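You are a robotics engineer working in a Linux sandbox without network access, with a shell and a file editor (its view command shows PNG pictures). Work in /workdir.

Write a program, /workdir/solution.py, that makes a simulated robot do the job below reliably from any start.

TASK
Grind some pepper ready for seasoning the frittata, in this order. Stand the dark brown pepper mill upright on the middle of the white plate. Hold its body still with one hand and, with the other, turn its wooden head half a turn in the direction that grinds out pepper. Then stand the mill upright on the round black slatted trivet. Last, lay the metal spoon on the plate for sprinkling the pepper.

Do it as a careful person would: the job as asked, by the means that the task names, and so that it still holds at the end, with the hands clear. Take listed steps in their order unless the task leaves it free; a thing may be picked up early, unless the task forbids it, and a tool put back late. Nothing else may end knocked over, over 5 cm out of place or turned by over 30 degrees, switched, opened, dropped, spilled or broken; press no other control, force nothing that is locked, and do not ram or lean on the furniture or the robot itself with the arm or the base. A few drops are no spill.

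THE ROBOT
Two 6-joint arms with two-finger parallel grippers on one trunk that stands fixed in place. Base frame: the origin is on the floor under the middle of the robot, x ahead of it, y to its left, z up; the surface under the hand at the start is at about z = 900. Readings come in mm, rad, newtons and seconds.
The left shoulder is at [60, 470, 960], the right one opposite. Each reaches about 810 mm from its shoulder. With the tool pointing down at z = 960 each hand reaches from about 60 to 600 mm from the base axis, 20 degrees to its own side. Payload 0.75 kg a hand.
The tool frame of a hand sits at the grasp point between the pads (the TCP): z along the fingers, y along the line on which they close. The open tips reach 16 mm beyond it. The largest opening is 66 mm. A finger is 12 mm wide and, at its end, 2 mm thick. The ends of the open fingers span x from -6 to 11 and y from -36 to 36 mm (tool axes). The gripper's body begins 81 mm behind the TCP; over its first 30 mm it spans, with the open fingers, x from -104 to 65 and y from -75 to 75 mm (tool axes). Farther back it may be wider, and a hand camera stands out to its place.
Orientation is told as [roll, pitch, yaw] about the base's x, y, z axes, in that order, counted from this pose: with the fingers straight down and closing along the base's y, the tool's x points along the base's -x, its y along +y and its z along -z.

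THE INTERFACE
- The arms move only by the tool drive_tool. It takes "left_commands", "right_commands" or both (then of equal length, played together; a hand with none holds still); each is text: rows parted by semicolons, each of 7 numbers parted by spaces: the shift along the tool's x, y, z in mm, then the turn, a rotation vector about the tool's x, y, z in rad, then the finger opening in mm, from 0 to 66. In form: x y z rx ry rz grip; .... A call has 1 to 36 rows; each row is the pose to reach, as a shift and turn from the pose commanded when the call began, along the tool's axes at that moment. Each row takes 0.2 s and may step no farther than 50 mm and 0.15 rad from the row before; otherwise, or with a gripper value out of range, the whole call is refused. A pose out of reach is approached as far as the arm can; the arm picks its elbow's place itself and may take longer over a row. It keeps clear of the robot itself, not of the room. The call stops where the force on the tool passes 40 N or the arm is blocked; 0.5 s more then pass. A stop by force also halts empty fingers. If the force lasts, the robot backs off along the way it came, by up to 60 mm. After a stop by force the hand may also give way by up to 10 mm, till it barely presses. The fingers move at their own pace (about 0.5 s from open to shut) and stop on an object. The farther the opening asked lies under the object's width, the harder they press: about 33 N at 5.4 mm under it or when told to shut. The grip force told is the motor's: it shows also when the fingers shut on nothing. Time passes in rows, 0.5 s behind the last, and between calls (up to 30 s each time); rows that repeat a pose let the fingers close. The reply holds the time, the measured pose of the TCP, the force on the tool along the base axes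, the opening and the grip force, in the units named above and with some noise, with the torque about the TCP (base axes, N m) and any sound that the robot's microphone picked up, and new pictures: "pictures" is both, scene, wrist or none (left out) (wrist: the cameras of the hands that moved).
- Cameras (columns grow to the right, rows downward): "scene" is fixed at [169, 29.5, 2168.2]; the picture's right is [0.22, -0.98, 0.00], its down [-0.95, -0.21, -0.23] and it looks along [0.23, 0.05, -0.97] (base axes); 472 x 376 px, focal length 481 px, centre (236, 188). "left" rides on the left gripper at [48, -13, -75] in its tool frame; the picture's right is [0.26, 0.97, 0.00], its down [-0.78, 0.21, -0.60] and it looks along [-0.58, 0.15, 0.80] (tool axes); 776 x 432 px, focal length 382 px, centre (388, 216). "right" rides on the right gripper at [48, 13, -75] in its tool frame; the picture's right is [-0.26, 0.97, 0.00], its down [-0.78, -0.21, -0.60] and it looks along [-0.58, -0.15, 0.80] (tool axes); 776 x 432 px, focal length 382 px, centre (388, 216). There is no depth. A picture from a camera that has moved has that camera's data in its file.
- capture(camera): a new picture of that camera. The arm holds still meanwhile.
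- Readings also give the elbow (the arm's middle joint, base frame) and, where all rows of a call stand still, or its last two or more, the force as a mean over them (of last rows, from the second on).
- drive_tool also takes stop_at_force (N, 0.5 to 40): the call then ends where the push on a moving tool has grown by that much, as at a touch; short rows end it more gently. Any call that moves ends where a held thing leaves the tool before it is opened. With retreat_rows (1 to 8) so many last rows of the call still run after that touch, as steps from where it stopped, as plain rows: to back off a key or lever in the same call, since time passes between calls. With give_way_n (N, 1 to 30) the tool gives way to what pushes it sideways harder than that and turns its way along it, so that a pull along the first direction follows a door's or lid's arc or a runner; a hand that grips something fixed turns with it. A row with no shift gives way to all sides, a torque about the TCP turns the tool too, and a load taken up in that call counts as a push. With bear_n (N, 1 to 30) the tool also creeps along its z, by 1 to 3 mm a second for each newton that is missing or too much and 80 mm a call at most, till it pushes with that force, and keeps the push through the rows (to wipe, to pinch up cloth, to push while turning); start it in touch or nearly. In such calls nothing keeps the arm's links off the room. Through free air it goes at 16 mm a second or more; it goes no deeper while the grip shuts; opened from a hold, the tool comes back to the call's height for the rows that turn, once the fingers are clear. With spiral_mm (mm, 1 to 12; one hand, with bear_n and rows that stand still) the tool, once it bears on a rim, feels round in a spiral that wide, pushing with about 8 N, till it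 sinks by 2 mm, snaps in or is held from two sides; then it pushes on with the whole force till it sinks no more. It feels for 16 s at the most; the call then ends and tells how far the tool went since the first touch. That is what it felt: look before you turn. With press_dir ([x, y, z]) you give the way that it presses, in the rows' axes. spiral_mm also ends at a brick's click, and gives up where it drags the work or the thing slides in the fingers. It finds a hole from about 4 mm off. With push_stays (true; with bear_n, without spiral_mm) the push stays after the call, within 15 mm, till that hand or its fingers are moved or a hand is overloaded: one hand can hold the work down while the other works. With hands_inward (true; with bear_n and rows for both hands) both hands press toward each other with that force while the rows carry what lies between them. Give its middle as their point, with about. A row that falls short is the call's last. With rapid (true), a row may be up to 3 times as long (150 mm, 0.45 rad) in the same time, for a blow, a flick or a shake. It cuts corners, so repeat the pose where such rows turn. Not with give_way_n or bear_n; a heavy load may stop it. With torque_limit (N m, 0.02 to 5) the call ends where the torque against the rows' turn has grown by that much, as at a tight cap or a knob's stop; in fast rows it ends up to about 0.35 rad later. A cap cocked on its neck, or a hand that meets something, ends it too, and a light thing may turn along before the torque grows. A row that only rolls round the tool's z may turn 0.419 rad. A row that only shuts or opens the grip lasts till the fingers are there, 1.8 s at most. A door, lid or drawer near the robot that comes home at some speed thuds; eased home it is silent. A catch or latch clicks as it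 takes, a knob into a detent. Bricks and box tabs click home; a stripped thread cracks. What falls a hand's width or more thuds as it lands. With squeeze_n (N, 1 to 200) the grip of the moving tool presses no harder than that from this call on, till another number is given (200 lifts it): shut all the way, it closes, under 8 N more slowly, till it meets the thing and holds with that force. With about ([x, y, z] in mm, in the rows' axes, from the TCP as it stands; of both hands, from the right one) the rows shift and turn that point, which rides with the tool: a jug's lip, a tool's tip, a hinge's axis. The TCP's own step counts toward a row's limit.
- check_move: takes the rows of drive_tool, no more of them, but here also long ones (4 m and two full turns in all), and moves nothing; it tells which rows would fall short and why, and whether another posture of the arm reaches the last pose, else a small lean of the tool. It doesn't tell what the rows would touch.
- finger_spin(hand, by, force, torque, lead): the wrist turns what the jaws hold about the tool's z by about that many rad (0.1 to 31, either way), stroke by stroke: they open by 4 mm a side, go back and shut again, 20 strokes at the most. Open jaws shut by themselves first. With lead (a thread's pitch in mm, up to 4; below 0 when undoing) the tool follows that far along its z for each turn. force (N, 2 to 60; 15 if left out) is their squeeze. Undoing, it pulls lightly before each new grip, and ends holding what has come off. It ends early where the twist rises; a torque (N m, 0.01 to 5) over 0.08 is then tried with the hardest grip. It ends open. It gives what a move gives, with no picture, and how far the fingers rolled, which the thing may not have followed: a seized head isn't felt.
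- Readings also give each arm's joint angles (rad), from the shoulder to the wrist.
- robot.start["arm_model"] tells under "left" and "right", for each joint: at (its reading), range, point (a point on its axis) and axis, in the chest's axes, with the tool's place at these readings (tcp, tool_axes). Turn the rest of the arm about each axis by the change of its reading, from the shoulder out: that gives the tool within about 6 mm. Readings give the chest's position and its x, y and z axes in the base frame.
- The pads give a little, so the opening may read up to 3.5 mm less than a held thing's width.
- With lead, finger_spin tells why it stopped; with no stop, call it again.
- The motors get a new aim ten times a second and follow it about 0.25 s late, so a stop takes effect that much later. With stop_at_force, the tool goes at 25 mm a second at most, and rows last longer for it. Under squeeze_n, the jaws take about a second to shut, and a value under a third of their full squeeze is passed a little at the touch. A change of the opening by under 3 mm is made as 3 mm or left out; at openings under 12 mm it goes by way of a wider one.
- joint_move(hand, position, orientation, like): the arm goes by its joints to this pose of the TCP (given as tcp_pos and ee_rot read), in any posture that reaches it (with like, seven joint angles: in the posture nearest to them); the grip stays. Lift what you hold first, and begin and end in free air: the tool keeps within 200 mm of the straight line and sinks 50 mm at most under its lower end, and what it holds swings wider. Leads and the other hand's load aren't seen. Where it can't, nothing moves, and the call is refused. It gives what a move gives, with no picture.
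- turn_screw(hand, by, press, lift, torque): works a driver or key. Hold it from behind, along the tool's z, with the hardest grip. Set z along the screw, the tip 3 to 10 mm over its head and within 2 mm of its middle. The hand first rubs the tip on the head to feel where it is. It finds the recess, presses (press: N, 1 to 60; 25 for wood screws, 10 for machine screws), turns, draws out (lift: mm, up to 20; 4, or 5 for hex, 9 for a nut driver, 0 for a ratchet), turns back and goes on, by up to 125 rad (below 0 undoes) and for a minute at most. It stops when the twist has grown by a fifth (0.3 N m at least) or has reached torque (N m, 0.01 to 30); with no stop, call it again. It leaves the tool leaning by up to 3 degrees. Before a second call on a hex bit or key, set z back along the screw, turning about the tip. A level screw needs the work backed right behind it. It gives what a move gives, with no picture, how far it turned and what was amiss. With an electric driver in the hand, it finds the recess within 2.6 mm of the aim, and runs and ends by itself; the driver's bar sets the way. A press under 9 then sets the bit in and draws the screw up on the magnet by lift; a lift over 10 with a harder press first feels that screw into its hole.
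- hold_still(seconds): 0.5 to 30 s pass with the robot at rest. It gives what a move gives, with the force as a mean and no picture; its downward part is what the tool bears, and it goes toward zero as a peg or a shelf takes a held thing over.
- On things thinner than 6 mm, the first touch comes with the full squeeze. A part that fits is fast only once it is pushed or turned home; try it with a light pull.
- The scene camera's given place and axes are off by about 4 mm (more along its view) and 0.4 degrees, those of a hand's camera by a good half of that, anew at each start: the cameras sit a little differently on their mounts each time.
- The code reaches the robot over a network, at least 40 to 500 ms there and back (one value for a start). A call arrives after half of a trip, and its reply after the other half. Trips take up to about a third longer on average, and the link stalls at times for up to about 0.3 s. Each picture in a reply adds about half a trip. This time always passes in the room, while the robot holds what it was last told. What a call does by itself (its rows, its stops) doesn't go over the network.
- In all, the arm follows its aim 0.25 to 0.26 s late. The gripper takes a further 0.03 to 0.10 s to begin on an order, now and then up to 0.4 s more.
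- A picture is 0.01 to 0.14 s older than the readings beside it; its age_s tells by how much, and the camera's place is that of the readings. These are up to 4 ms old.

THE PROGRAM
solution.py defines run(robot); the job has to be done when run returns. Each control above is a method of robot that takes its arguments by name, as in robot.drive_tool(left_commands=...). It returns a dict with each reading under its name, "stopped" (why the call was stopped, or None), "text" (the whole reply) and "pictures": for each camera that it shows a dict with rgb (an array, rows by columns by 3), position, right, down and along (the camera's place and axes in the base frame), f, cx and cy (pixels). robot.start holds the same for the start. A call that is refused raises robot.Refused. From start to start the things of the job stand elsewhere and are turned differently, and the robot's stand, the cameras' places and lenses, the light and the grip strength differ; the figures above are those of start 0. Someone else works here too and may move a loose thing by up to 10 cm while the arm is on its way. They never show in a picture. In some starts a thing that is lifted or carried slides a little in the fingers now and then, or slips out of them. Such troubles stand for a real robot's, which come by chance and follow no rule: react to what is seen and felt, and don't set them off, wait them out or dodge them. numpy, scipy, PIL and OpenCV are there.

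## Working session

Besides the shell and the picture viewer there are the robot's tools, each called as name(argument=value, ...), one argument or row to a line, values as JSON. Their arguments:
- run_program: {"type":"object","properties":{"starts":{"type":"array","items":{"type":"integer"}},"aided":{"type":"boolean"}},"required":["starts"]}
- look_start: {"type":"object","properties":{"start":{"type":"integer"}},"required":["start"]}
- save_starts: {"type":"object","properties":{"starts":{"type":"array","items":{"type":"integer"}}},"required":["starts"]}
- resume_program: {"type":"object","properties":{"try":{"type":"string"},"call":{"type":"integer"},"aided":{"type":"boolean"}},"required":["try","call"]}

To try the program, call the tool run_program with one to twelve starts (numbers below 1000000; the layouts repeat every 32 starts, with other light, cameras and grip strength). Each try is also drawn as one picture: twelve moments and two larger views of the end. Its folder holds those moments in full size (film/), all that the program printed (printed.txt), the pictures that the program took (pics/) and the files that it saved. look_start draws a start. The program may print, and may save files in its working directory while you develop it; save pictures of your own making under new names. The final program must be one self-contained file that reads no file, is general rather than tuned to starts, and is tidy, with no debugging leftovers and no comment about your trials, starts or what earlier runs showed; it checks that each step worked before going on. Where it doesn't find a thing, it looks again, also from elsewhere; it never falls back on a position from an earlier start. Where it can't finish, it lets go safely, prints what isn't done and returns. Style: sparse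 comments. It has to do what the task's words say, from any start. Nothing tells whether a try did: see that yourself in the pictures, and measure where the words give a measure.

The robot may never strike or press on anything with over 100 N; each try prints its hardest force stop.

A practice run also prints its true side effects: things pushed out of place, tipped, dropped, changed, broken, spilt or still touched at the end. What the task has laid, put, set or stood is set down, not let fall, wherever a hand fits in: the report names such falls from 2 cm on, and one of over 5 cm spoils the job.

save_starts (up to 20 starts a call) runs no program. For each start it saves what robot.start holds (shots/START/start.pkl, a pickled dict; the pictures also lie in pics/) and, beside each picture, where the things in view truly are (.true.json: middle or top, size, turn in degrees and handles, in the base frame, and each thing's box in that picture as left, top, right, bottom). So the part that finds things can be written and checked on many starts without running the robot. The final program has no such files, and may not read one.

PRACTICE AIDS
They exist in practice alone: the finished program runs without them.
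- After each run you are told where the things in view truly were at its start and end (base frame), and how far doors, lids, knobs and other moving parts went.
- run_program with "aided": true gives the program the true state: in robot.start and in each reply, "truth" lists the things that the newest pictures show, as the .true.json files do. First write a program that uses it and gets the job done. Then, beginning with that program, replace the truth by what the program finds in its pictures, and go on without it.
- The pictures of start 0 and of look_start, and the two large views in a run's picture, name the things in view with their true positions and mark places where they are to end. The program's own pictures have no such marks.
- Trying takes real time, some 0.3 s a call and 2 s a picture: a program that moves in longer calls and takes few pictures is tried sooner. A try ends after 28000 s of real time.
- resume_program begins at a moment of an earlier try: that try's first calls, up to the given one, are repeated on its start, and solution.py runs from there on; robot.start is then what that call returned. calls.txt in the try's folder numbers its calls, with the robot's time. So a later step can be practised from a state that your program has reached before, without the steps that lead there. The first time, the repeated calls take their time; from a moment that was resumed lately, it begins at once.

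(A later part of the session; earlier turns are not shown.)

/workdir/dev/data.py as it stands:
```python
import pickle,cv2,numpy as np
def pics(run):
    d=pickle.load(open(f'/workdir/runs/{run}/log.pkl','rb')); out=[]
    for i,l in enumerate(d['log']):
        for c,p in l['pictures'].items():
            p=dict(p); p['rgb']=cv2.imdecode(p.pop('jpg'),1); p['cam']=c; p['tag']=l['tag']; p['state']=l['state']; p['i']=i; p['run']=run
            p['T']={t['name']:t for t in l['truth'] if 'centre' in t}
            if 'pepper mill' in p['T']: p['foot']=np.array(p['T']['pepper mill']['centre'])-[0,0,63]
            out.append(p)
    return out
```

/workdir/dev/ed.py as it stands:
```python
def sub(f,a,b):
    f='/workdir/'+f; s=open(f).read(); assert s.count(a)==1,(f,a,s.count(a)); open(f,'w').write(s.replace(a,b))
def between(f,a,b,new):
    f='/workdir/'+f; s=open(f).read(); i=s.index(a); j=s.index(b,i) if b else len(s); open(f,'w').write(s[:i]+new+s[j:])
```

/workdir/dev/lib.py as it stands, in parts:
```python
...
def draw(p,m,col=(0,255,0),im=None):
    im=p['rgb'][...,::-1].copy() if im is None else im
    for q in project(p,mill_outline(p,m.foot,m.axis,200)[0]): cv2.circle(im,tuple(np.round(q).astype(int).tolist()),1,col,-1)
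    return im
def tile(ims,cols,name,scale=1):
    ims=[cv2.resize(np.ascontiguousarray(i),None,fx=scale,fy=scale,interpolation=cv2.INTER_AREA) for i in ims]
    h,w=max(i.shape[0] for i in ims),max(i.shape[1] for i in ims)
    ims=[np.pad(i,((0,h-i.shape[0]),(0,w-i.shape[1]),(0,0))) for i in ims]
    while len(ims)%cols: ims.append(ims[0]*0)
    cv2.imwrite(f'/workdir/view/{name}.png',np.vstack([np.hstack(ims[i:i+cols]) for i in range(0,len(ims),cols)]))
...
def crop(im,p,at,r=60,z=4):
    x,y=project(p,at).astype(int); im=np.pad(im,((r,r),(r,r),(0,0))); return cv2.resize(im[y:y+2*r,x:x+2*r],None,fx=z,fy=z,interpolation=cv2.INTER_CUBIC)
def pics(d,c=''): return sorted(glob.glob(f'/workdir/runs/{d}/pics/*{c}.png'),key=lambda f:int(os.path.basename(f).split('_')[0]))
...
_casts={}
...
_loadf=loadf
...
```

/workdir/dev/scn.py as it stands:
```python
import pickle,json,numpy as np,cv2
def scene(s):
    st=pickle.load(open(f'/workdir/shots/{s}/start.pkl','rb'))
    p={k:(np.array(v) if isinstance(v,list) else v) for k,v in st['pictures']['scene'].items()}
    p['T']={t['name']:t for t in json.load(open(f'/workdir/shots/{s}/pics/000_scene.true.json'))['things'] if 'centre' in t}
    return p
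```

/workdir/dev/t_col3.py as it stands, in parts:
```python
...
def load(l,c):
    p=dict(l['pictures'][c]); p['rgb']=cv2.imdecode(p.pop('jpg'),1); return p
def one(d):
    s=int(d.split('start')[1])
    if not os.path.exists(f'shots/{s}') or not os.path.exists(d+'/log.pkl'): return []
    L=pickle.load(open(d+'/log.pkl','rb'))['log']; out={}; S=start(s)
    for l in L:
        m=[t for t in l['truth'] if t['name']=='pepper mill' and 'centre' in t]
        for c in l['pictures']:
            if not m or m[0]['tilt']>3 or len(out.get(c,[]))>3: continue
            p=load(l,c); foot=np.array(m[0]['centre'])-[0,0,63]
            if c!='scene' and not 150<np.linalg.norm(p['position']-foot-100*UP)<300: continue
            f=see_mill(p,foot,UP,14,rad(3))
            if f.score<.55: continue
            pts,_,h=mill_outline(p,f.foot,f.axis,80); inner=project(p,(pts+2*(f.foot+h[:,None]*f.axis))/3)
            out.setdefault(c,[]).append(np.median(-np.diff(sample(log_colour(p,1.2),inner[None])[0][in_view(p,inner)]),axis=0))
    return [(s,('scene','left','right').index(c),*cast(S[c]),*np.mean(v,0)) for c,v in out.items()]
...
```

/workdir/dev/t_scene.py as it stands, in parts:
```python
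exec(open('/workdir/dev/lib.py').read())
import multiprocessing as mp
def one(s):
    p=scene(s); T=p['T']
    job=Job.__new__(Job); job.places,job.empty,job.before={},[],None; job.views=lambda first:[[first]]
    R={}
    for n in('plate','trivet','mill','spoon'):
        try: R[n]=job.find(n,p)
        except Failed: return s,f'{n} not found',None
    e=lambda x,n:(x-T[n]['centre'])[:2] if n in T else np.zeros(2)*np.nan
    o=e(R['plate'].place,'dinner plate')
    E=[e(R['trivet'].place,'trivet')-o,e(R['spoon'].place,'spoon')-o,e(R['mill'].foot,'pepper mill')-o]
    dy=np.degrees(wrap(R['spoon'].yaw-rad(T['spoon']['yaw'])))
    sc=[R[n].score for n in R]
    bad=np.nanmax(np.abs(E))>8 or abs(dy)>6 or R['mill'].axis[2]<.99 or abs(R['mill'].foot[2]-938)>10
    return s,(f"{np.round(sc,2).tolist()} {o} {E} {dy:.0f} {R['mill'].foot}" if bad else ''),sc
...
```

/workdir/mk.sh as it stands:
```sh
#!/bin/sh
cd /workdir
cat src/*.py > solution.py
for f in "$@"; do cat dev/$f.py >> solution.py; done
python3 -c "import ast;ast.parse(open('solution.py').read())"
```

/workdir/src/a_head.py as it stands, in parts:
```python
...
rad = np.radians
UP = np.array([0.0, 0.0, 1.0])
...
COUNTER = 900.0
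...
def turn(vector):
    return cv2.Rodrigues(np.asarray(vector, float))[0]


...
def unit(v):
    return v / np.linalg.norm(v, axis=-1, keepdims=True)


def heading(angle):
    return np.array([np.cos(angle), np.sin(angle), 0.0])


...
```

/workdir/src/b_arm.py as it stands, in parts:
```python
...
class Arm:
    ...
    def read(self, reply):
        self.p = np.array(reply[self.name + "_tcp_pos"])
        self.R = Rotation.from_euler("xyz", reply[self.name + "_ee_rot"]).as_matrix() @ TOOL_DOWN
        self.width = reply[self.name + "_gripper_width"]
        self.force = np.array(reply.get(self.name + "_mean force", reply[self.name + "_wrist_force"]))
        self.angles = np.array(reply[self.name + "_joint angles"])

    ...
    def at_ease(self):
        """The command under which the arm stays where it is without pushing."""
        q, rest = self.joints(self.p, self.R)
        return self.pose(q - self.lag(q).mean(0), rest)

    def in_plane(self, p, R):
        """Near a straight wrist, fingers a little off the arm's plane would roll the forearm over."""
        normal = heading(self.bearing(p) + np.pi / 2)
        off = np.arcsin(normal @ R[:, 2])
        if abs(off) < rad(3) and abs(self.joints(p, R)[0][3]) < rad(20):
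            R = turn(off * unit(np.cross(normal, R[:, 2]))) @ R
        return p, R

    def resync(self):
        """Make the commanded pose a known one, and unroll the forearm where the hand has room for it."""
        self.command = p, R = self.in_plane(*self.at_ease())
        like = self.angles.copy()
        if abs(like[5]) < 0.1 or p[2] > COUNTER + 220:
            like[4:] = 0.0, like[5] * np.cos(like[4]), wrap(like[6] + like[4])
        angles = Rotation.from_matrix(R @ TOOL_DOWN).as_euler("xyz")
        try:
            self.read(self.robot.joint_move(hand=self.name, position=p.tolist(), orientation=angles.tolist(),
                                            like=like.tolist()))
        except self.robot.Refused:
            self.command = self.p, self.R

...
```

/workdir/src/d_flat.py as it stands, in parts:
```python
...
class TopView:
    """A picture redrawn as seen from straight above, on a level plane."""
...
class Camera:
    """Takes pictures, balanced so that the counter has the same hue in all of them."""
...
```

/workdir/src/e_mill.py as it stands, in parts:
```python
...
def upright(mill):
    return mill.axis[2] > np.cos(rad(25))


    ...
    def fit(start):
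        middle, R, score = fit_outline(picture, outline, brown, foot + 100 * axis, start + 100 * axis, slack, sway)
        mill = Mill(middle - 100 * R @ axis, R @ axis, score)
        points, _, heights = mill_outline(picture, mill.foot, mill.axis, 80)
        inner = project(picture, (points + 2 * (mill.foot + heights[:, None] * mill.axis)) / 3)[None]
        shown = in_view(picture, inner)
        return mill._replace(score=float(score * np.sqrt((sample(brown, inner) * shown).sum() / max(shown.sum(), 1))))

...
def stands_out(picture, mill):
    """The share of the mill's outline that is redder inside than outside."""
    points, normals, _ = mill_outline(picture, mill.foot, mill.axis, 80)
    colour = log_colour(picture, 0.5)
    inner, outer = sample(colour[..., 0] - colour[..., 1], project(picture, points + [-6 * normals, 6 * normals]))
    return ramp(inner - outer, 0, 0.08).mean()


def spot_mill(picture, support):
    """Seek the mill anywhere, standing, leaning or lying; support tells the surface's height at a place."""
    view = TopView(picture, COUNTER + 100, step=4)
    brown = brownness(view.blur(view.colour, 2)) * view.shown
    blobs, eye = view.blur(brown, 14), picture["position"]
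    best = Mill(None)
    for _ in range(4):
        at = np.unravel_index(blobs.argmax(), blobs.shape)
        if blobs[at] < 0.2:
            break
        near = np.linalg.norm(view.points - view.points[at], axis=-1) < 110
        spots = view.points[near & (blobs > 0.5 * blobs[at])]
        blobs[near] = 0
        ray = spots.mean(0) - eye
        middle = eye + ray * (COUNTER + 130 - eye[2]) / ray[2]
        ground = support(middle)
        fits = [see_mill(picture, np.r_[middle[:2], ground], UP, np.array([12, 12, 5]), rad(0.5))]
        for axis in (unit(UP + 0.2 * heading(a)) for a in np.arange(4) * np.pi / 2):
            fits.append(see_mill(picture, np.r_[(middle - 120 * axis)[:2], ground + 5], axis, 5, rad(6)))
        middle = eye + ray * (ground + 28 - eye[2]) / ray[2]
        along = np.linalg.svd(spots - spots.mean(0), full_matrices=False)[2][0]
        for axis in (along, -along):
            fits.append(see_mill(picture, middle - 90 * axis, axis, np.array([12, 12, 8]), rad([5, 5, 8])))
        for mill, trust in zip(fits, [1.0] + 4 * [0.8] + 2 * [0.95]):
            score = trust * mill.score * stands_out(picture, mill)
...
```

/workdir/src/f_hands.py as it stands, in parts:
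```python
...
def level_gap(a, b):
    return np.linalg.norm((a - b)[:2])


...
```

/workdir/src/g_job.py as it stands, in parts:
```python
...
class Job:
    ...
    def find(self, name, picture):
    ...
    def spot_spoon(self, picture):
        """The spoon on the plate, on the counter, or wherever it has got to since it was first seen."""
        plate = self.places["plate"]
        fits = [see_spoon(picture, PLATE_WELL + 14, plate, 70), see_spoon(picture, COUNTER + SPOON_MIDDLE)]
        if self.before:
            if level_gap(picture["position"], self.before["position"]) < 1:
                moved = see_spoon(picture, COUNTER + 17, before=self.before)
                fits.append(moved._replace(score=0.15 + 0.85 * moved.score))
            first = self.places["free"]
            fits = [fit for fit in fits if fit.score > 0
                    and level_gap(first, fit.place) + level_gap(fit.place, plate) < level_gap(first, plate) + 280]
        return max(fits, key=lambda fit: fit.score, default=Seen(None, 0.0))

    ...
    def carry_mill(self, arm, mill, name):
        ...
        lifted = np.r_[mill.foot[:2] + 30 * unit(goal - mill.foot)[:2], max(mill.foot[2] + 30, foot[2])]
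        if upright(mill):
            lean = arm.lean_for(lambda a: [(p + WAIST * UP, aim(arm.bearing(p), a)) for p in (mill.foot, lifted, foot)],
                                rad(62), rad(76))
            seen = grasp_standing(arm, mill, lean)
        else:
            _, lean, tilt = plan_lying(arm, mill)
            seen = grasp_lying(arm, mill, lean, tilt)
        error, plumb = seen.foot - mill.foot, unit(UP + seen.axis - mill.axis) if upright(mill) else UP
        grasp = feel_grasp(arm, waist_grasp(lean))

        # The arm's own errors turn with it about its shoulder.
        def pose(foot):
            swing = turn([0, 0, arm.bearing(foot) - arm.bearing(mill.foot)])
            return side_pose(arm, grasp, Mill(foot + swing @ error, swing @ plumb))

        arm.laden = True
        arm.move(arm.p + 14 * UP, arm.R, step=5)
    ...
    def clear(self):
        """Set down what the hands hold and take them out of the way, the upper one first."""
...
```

View /workdir/view/a.png

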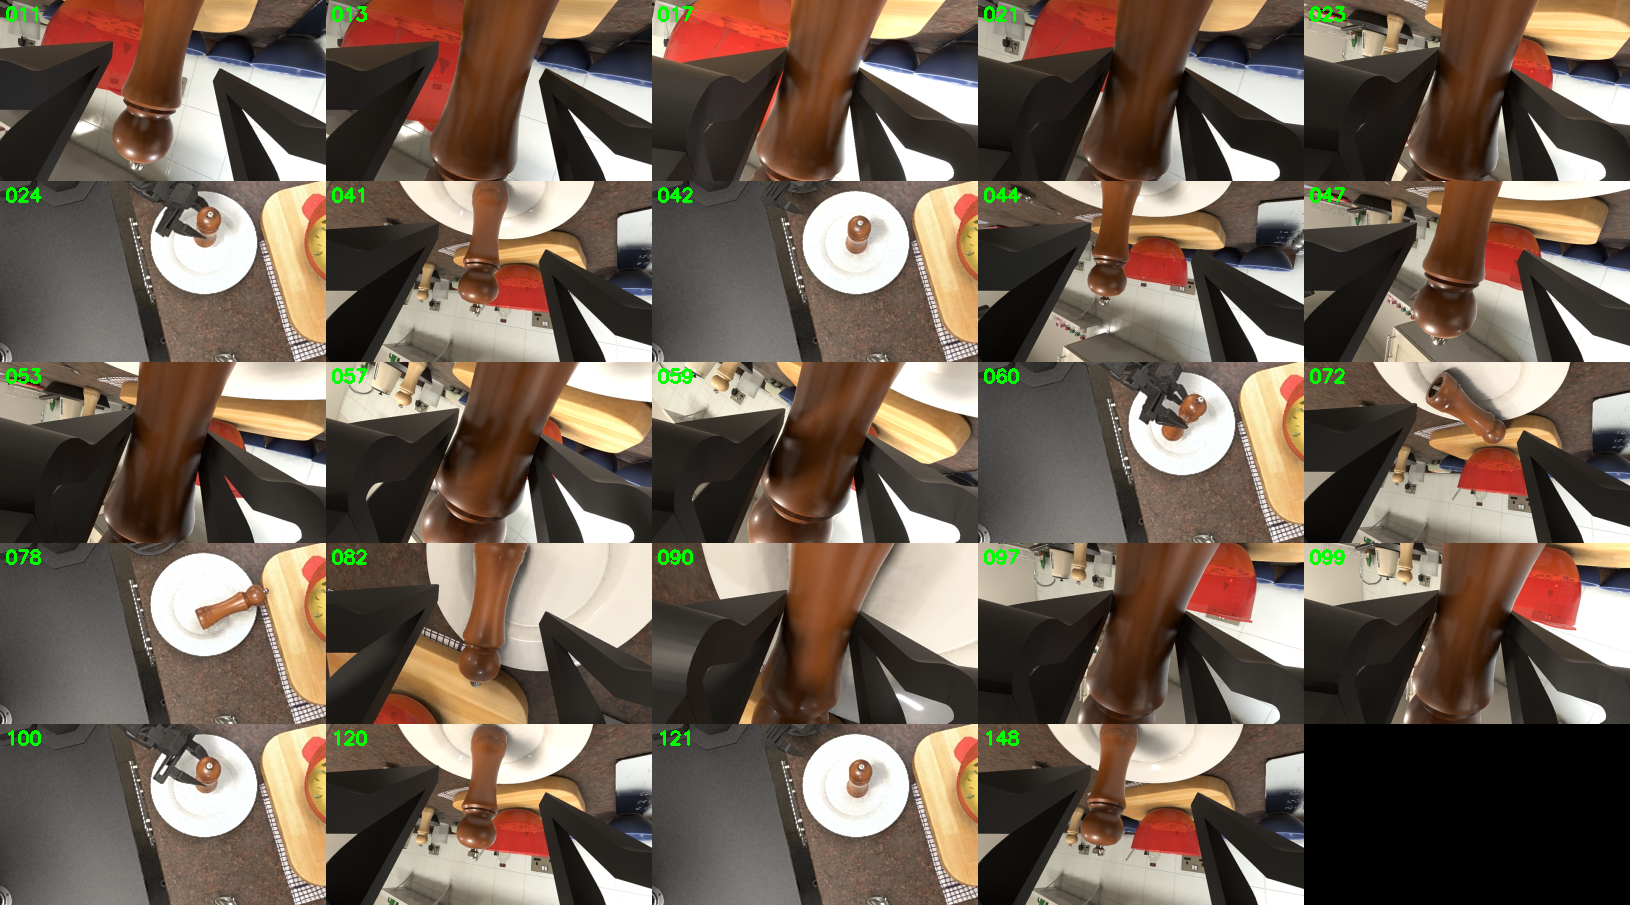

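```bash
cd /workdir && cat >> dev/lib.py <<'EOF'
def loadr(run,n):
    """picture of a run, with the cast worked out from that run's own start picture"""
    f=f'/workdir/runs/{run}/pics/{n}.png' if '/' not in n else n; p=_loadf(f); c=f[:-4].split('_')[-1]
    if (run,c) not in _casts: _casts[run,c]=Camera(types.SimpleNamespace(start=dict(pictures={c:_loadf(f'/workdir/runs/{run}/pics/000_{c}.png')})),c).cast
    return dict(p,cast=_casts[run,c])
def fakejob():
    job=Job.__new__(Job); job.places,job.empty,job.before={},[],None; job.views=lambda first:[[first]]; return job
EOF
cat > /tmp/t.py <<'EOF'
exec(open('/workdir/dev/lib.py').read())
_s=see_mill
def see_mill(p,foot,axis=UP,*a):
    m=_s(p,foot,axis,*a); print('   ',f'{m.score:.2f} {stands_out(p,m):.2f}',m.foot,np.degrees(m.axis[:2])); return m
ims=[]
for n in('042_scene','121_scene','149_scene'):
    p=loadr('041_start1001',n); job=fakejob(); pl=job.find('plate',p); m=job.find('mill',p); print(n,p['cast']*100,pl.place,m,level_gap(m.foot,pl.place))
    ims.append(crop(draw(p,m),p,m.foot,40,6))
tile(ims,3,'a')
EOF
python3 /tmp/t.py | awk '/scene/ || $1>0.2'
```

```text
    0.28 0.54 [ 660.2 -156.6  939.1] [0.  0.1]
    0.22 0.44 [ 641.8 -164.4  948.1] [-1.  23.7]
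    0.21 0.43 [603.6 -11.9 967.4] [ 41. -40.]
    0.58 1.00 [396.4 136.3 902.7] [-0.4 -0.4]
    0.57 1.00 [396.4 135.9 908.3] [-1.  -1.1]
    0.55 1.00 [396.5 135.6 908.6] [-1.1 -1. ]
    0.56 1.00 [396.7 136.1 907.6] [-1.1 -1.2]
    0.75 1.00 [410.7 165.2 913.9] [ -6.4 -12.1]
    0.21 0.40 [629.8  37.4 948.2] [ -5.8 -16.2]
042_scene [-2.6  0.   2.7] [394.4 137.5 924. ] Mill(foot=array([410.7, 165.2, 913.9]), axis=array([-0.1, -0.2,  1. ]), score=0.5962599515914917) 32.17158839302823
    0.29 0.55 [ 660.2 -158.6  939.2] [0.  0.3]
    0.24 0.47 [ 656.6 -163.5  950.5] [-7.  23.7]
    0.55 1.00 [398.4 133.8 902.5] [-0.4 -0.4]
    0.54 1.00 [398.5 133.2 907.9] [-0.9 -1.1]
    0.54 1.00 [398.5 133.2 908.2] [-1.  -1.1]
    0.55 1.00 [399.1 133.6 907.3] [-1.2 -1.2]
    0.73 1.00 [413.2 162.  913.5] [ -6.5 -11.9]
    0.21 0.35 [629.8  30.7 946.6] [ -5.9 -12.7]
    0.21 0.54 [629.6 -60.3 965.6] [-7.8 56.7]
121_scene [-2.6  0.   2.7] [394.3 137.5 924. ] Mill(foot=array([413.2, 162. , 913.5]), axis=array([-0.1, -0.2,  1. ]), score=0.5825505256652832) 30.900287643529428
    0.27 0.53 [ 660.2 -156.3  939.2] [ 0. -0.]
    0.22 0.43 [ 652.3 -165.   950.1] [-5.2 24.2]
    0.50 1.00 [372.4 114.7 902.6] [-0.4 -0.5]
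    0.53 1.00 [372.5 114.2 907.7] [-0.9 -1.1]
    0.51 1.00 [372.5 113.9 908. ] [-0.9 -1. ]
    0.50 1.00 [372.9 114.7 907.1] [-1.  -1.2]
    0.71 1.00 [384.6 141.8 912.4] [ -5.5 -11.4]
    0.22 0.47 [430.9 248.  949.4] [-23.  -52.4]
    0.22 0.34 [632.8  10.7 943.3] [-6.7 -7.9]
    0.21 0.41 [628.6  36.3 947.8] [ -5.4 -14.6]
149_scene [-2.6  0.   2.7] [394.3 137.5 924. ] Mill(foot=array([384.6, 141.8, 912.4]), axis=array([-0.1, -0.2,  1. ]), score=0.567798912525177) 10.676203057075782
```

View /workdir/view/a.png

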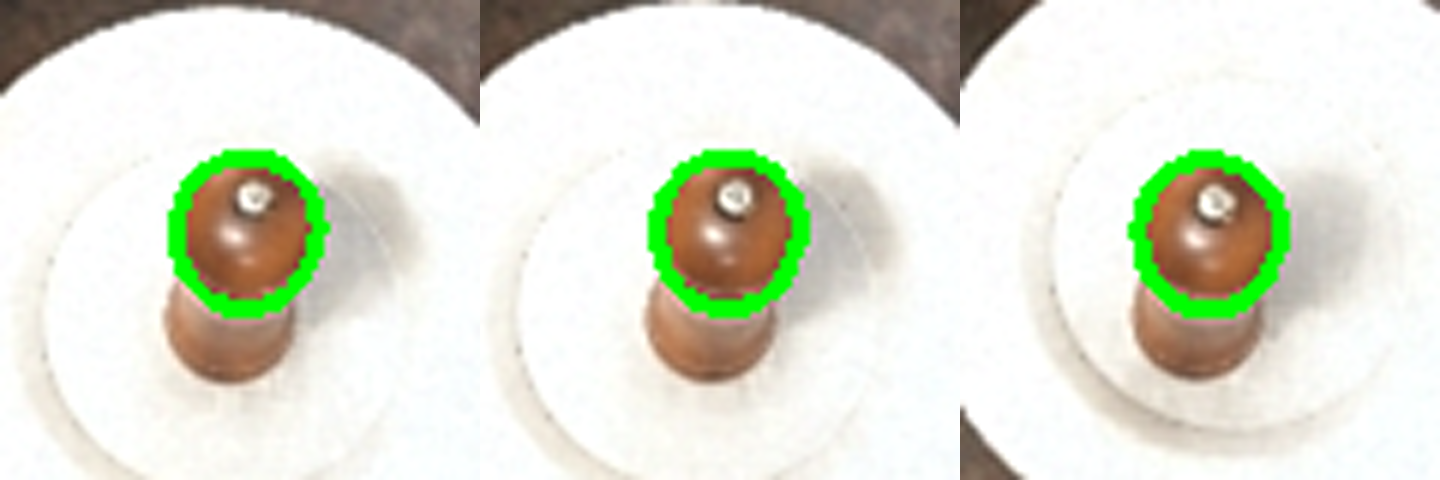

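```bash
cd /workdir && cat > dev/t_spot2.py <<'EOF'
exec(open('/workdir/dev/lib.py').read())
import multiprocessing as mp
_s=see_mill; REC=[]
def see_mill(p,foot,axis=UP,*a):
    m=_s(p,foot,axis,*a); REC.append(m._replace(score=m.score*stands_out(p,m))); return m
def one(a):
    run,f,t=a; p=loadr(run,f); job=fakejob(); REC.clear()
    try:
        job.find('plate',p); job.find('trivet',p)
    except Failed: pass
    try: m=job.find('mill',p)
    except Failed: m=None
    return run,os.path.basename(f)[:3],t,m,list(REC),job.places,p['position']
J=[]
for d in sorted(glob.glob('/workdir/runs/0*')):
    run=os.path.basename(d)
    if run[:3] in('022','023','024'):
        L=pickle.load(open(d+'/log.pkl','rb'))['log']; TT=[l for l in L if 'scene' in l['pictures']]; F=pics(run,'scene')
        F=[f for f in F if not os.path.basename(f).startswith('000')]
        if len(F)!=len(TT): continue
        for f,l in zip(F,TT):
            t=[t for t in l['truth'] if t['name']=='pepper mill' and 'tilt' in t]
            if t and t[0]['tilt']>3 and min(l['state']['left_gripper_width'],l['state']['right_gripper_width'])>55: J.append((run,f,t[0]))
    if run[:3] in('026','027','041'):
        F=pics(run,'scene'); J+=[(run,F[i],None) for i in(3,5,-1)]
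R=mp.Pool(2).map(one,J); pickle.dump([(a,b,c,tuple(m) if m else None,[tuple(x) for x in r],pl,e) for a,b,c,m,r,pl,e in R],open('/tmp/spot.pkl','wb')); print(len(R))
EOF
time timeout 575 python3 dev/t_spot2.py
```

```text
125
real	4m35.085s
user	9m0.860s
sys	0m0.507s
```

```bash
cd /workdir && cat > /tmp/t.py <<'EOF'
exec(open('/workdir/dev/lib.py').read())
R=pickle.load(open('/tmp/spot.pkl','rb')); U=[]
for run,n,t,m,rec,pl,e in R:
    G=[rec[i:i+7] for i in range(0,len(rec),7)]
    g=max(G,key=lambda g:max(x[2] for x in g)); sc=[x[2] for x in g]; tl=[np.degrees(np.arccos(x[1][2])) for x in g]
    lean=max([(s,a) for s,a in zip(sc[1:5],tl[1:5]) if a>5],default=(0,0))
    if t: print(run[4:],n,'true',t['tilt'],f'up {sc[0]:.2f} lean {lean[0]:.2f}@{lean[1]:.0f} lie {max(sc[5:]):.2f}','->',m and f'{np.degrees(np.arccos(m[1][2])):.0f}')
    else:
        U.append(sc[0])
        gap=min(level_gap(g[0][0],pl[k]) for k in pl if k!='mill')
        if sc[0]<.5 or lean[0]>sc[0] or max(sc[5:])>.8*sc[0] or gap>12: print('   ',run,n,f'up {sc[0]:.2f} lean {lean[0]:.2f}@{lean[1]:.0f} lie {max(sc[5:]):.2f} gap {gap:.0f}','->',m and f'{np.degrees(np.arccos(m[1][2])):.0f}')
print(np.round(np.percentile(U,[0,5,25,50])*100))
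EOF
python3 /tmp/t.py
```

```text
start32 141 true 79 up 0.41 lean 0.53@29 lie 0.76 -> 86
start35 133 true 84 up 0.44 lean 0.36@18 lie 0.82 -> 85
start37 038 true 89 up 0.16 lean 0.37@15 lie 0.76 -> 88
start37 064 true 79 up 0.17 lean 0.58@24 lie 0.73 -> 80
start41 136 true 85 up 0.15 lean 0.29@19 lie 0.76 -> 88
start51 034 true 13 up 0.20 lean 0.64@13 lie 0.05 -> 13
start51 043 true 13 up 0.20 lean 0.66@13 lie 0.05 -> 13
start51 052 true 13 up 0.20 lean 0.67@16 lie 0.05 -> 16
start51 061 true 13 up 0.22 lean 0.72@15 lie 0.05 -> 15
start37 038 true 91 up 0.43 lean 0.55@12 lie 0.79 -> 89
start42 034 true 96 up 0.05 lean 0.24@16 lie 0.77 -> 91
start46 036 true 89 up 0.11 lean 0.36@23 lie 0.75 -> 89
start51 035 true 12 up 0.22 lean 0.55@12 lie 0.07 -> 12
start37 039 true 97 up 0.13 lean 0.32@16 lie 0.74 -> 90
start42 034 true 97 up 0.14 lean 0.26@10 lie 0.77 -> 91
start51 035 true 5 up 0.27 lean 0.60@6 lie 0.07 -> 6
start60 034 true 85 up 0.13 lean 0.23@16 lie 0.78 -> 88
    026_start200 039 up 0.58 lean 0.69@10 lie 0.05 gap 1 -> 1
    026_start200 121 up 0.72 lean 0.66@5 lie 0.10 gap 13 -> 1
    026_start200 187 up 0.71 lean 0.82@9 lie 0.13 gap 8 -> 0
    026_start201 128 up 0.71 lean 0.00@0 lie 0.36 gap 17 -> 0
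    026_start202 040 up 0.47 lean 0.74@13 lie 0.13 gap 2 -> 13
    026_start202 118 up 0.73 lean 0.00@0 lie 0.33 gap 17 -> 1
    026_start204 121 up 0.58 lean 0.44@15 lie 0.40 gap 21 -> 0
    026_start205 125 up 0.67 lean 0.43@12 lie 0.33 gap 28 -> 0
    026_start206 122 up 0.49 lean 0.60@10 lie 0.08 gap 7 -> 0
    026_start206 189 up 0.67 lean 0.73@15 lie 0.10 gap 3 -> 0
    026_start207 041 up 0.63 lean 0.78@10 lie 0.05 gap 5 -> 0
    026_start208 036 up 0.53 lean 0.71@14 lie 0.07 gap 7 -> 14
    026_start208 128 up 0.66 lean 0.56@10 lie 0.41 gap 38 -> 0
    026_start208 195 up 0.76 lean 0.78@6 lie 0.42 gap 4 -> 0
    026_start209 127 up 0.47 lean 0.00@0 lie 0.28 gap 19 -> 0
    026_start209 189 up 0.73 lean 0.75@10 lie 0.44 gap 7 -> 0
    026_start210 034 up 0.73 lean 0.67@7 lie 0.04 gap 22 -> 0
    026_start211 129 up 0.73 lean 0.44@16 lie 0.34 gap 13 -> 0
    027_start212 043 up 0.50 lean 0.69@10 lie 0.05 gap 1 -> 10
    027_start212 133 up 0.66 lean 0.47@13 lie 0.35 gap 15 -> 0
    027_start213 036 up 0.50 lean 0.70@13 lie 0.10 gap 11 -> 13
    027_start213 119 up 0.59 lean 0.41@13 lie 0.37 gap 20 -> 0
    027_start213 181 up 0.76 lean 0.78@6 lie 0.42 gap 3 -> 0
    027_start214 039 up 0.54 lean 0.60@12 lie 0.05 gap 3 -> 1
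    027_start214 287 up 0.63 lean 0.68@6 lie 0.09 gap 6 -> 0
    027_start215 119 up 0.60 lean 0.62@14 lie 0.11 gap 7 -> 1
    027_start217 128 up 0.63 lean 0.00@0 lie 0.55 gap 29 -> 0
    027_start218 038 up 0.47 lean 0.72@11 lie 0.05 gap 2 -> 11
    027_start218 118 up 0.62 lean 0.35@16 lie 0.35 gap 17 -> 0
    027_start219 038 up 0.60 lean 0.82@13 lie 0.07 gap 3 -> 13
    027_start219 121 up 0.52 lean 0.41@15 lie 0.30 gap 19 -> 0
    027_start220 077 up 0.63 lean 0.00@0 lie 0.21 gap 25 -> 1
    027_start220 899 up 0.62 lean 0.83@16 lie 0.18 gap 11 -> 16
    027_start221 039 up 0.62 lean 0.67@11 lie 0.06 gap 10 -> 1
    027_start222 124 up 0.73 lean 0.43@14 lie 0.38 gap 20 -> 0
    027_start223 041 up 0.53 lean 0.69@12 lie 0.04 gap 6 -> 12
    027_start223 121 up 0.63 lean 0.64@5 lie 0.32 gap 15 -> 0
    041_start1000 127 up 0.45 lean 0.26@12 lie 0.13 gap 8 -> 0
    041_start1001 042 up 0.58 lean 0.75@14 lie 0.07 gap 2 -> 14
    041_start1001 078 up 0.14 lean 0.36@21 lie 0.76 gap 63 -> 87
    041_start1002 123 up 0.52 lean 0.49@10 lie 0.17 gap 12 -> 0
    041_start1003 128 up 0.49 lean 0.70@9 lie 0.09 gap 2 -> 9
    041_start1004 126 up 0.51 lean 0.00@0 lie 0.21 gap 21 -> 0
    041_start1005 116 up 0.57 lean 0.43@13 lie 0.18 gap 15 -> 1
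    041_start1006 042 up 0.57 lean 0.72@14 lie 0.11 gap 3 -> 14
    041_start1006 065 up 0.57 lean 0.74@13 lie 0.32 gap 11 -> 13
    041_start1007 128 up 0.58 lean 0.70@11 lie 0.13 gap 7 -> 0
    041_start1008 128 up 0.55 lean 0.42@14 lie 0.30 gap 30 -> 0
    041_start1009 040 up 0.58 lean 0.65@10 lie 0.06 gap 5 -> 0
    041_start1009 124 up 0.53 lean 0.41@13 lie 0.21 gap 24 -> 1
    041_start1010 120 up 0.60 lean 0.00@0 lie 0.41 gap 21 -> 0
    041_start1011 118 up 0.38 lean 0.56@6 lie 0.26 gap 22 -> 6
[14. 48. 58. 69.]
```

```bash
cd /workdir && cat > /tmp/e.py <<'EOF'
exec(open('/workdir/dev/ed.py').read())
between('src/e_mill.py','''        fits = [see_mill(picture, np.r_[middle[:2], ground], UP''',None,'''        fits = [fit(1.0, np.r_[middle[:2], ground], UP, np.array([12, 12, 5]), rad(0.5))]

        # The head alone passes for a mill that leans toward the camera, so leaning is a last resort.
        if fits[0].score < 0.35:
            for axis in (unit(UP + 0.2 * heading(a)) for a in np.arange(4) * np.pi / 2):
                fits.append(fit(0.7, np.r_[(middle - 120 * axis)[:2], ground + 5], axis, 5, rad(6)))
        middle = eye + ray * (ground + 28 - eye[2]) / ray[2]
        along = np.linalg.svd(spots - spots.mean(0), full_matrices=False)[2][0]
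        for axis in (along, -along):
            fits.append(fit(0.95, middle - 90 * axis, axis, np.array([12, 12, 8]), rad([5, 5, 8])))
        best = max(best, *fits, key=lambda mill: mill.score)
    return best


''')
sub('src/e_mill.py','''    view = TopView(picture, COUNTER + 100, step=4)
''','''    def fit(trust, *guess):
        mill = see_mill(picture, *guess)
        return mill._replace(score=float(trust * mill.score * stands_out(picture, mill)))

    view = TopView(picture, COUNTER + 100, step=4)
''')
sub('src/g_job.py','''        error, plumb = seen.foot - mill.foot, unit(UP + seen.axis - mill.axis) if upright(mill) else UP
''','''        error, askew = seen.foot - mill.foot, seen.axis - mill.axis
        plumb = unit(UP + askew) if upright(mill) and np.linalg.norm(askew) < rad(8) else UP
''')
sub('src/b_arm.py','''        """Make the commanded pose a known one, and unroll the forearm where the hand has room for it."""
        self.command = p, R = self.in_plane(*self.at_ease())
        like = self.angles.copy()
''','''        """Make the commanded pose a known one, and unroll the forearm where the hand has room for it."""
        like = self.angles.copy()
        p, R = self.in_plane(*self.at_ease())
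        if abs(like[6]) > rad(172):
            R = R @ turn([0, 0, -0.3 * np.sign(like[6])])
        self.command = p, R
''')
EOF
python3 /tmp/e.py; tail -5 src/e_mill.py; head -3 src/f_hands.py
python3 - <<'EOF'
import re,glob,numpy as np
# how large is the difference between the wrist's and the scene's axis for a standing mill?
A=[]
for f in glob.glob('/workdir/runs/0[12][16]_*/trace.txt'):
    L=open(f).read().split('\n')
    for i,l in enumerate(L):
        if ' grip ' in l and ' w 3' in l and '()' in l:
            m=[x for x in L[i-4:i] if 'see_mill wrist' in x]
            if m: A.append(np.hypot(*map(float,m[-1].split('axis [')[1].strip(']').split())))
print(len(A),np.percentile(A,[50,90,99,100]))
EOF
```

```text
            fits.append(fit(0.95, middle - 90 * axis, axis, np.array([12, 12, 8]), rad([5, 5, 8])))
        best = max(best, *fits, key=lambda mill: mill.score)
    return best


# ---------------------------------------------------------------- handling the mill

WAIST, HEAD = 80.0, 154.0
60 [3.65167182 5.3412703  7.00386823 8.01560977]
```

```bash
cd /workdir && cat > /tmp/e.py <<'EOF'
exec(open('/workdir/dev/ed.py').read())
sub('src/g_job.py','''        error, askew = seen.foot - mill.foot, seen.axis - mill.axis
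        plumb = unit(UP + askew) if upright(mill) and np.linalg.norm(askew) < rad(8) else UP
''','''        error, plumb = seen.foot - mill.foot, seen.axis if mill.axis[2] > np.cos(rad(3)) else UP
''')
EOF
python3 /tmp/e.py; ./mk.sh hook; cat > dev/t_setb.py <<'EOF'
import sys,glob,re
for d in sorted(glob.glob(f'/workdir/runs/{sys.argv[1]}_*')):
    T=open(d+'/trace.txt').read().split('\n')
    g=[l.split(' w ')[1].split()[0] for l in T if ' grip right (14' in l]
    n=sum('grip' in l and '()' in l and ' w 3' in l for l in T)
    print(d[18:],'waist grips',n,'spoon w',g,[l[:70] for l in T if 'FAILED' in l or 'STOPPED' in l or 'NOTE' in l][:5])
EOF
```

```text
(no output)
```

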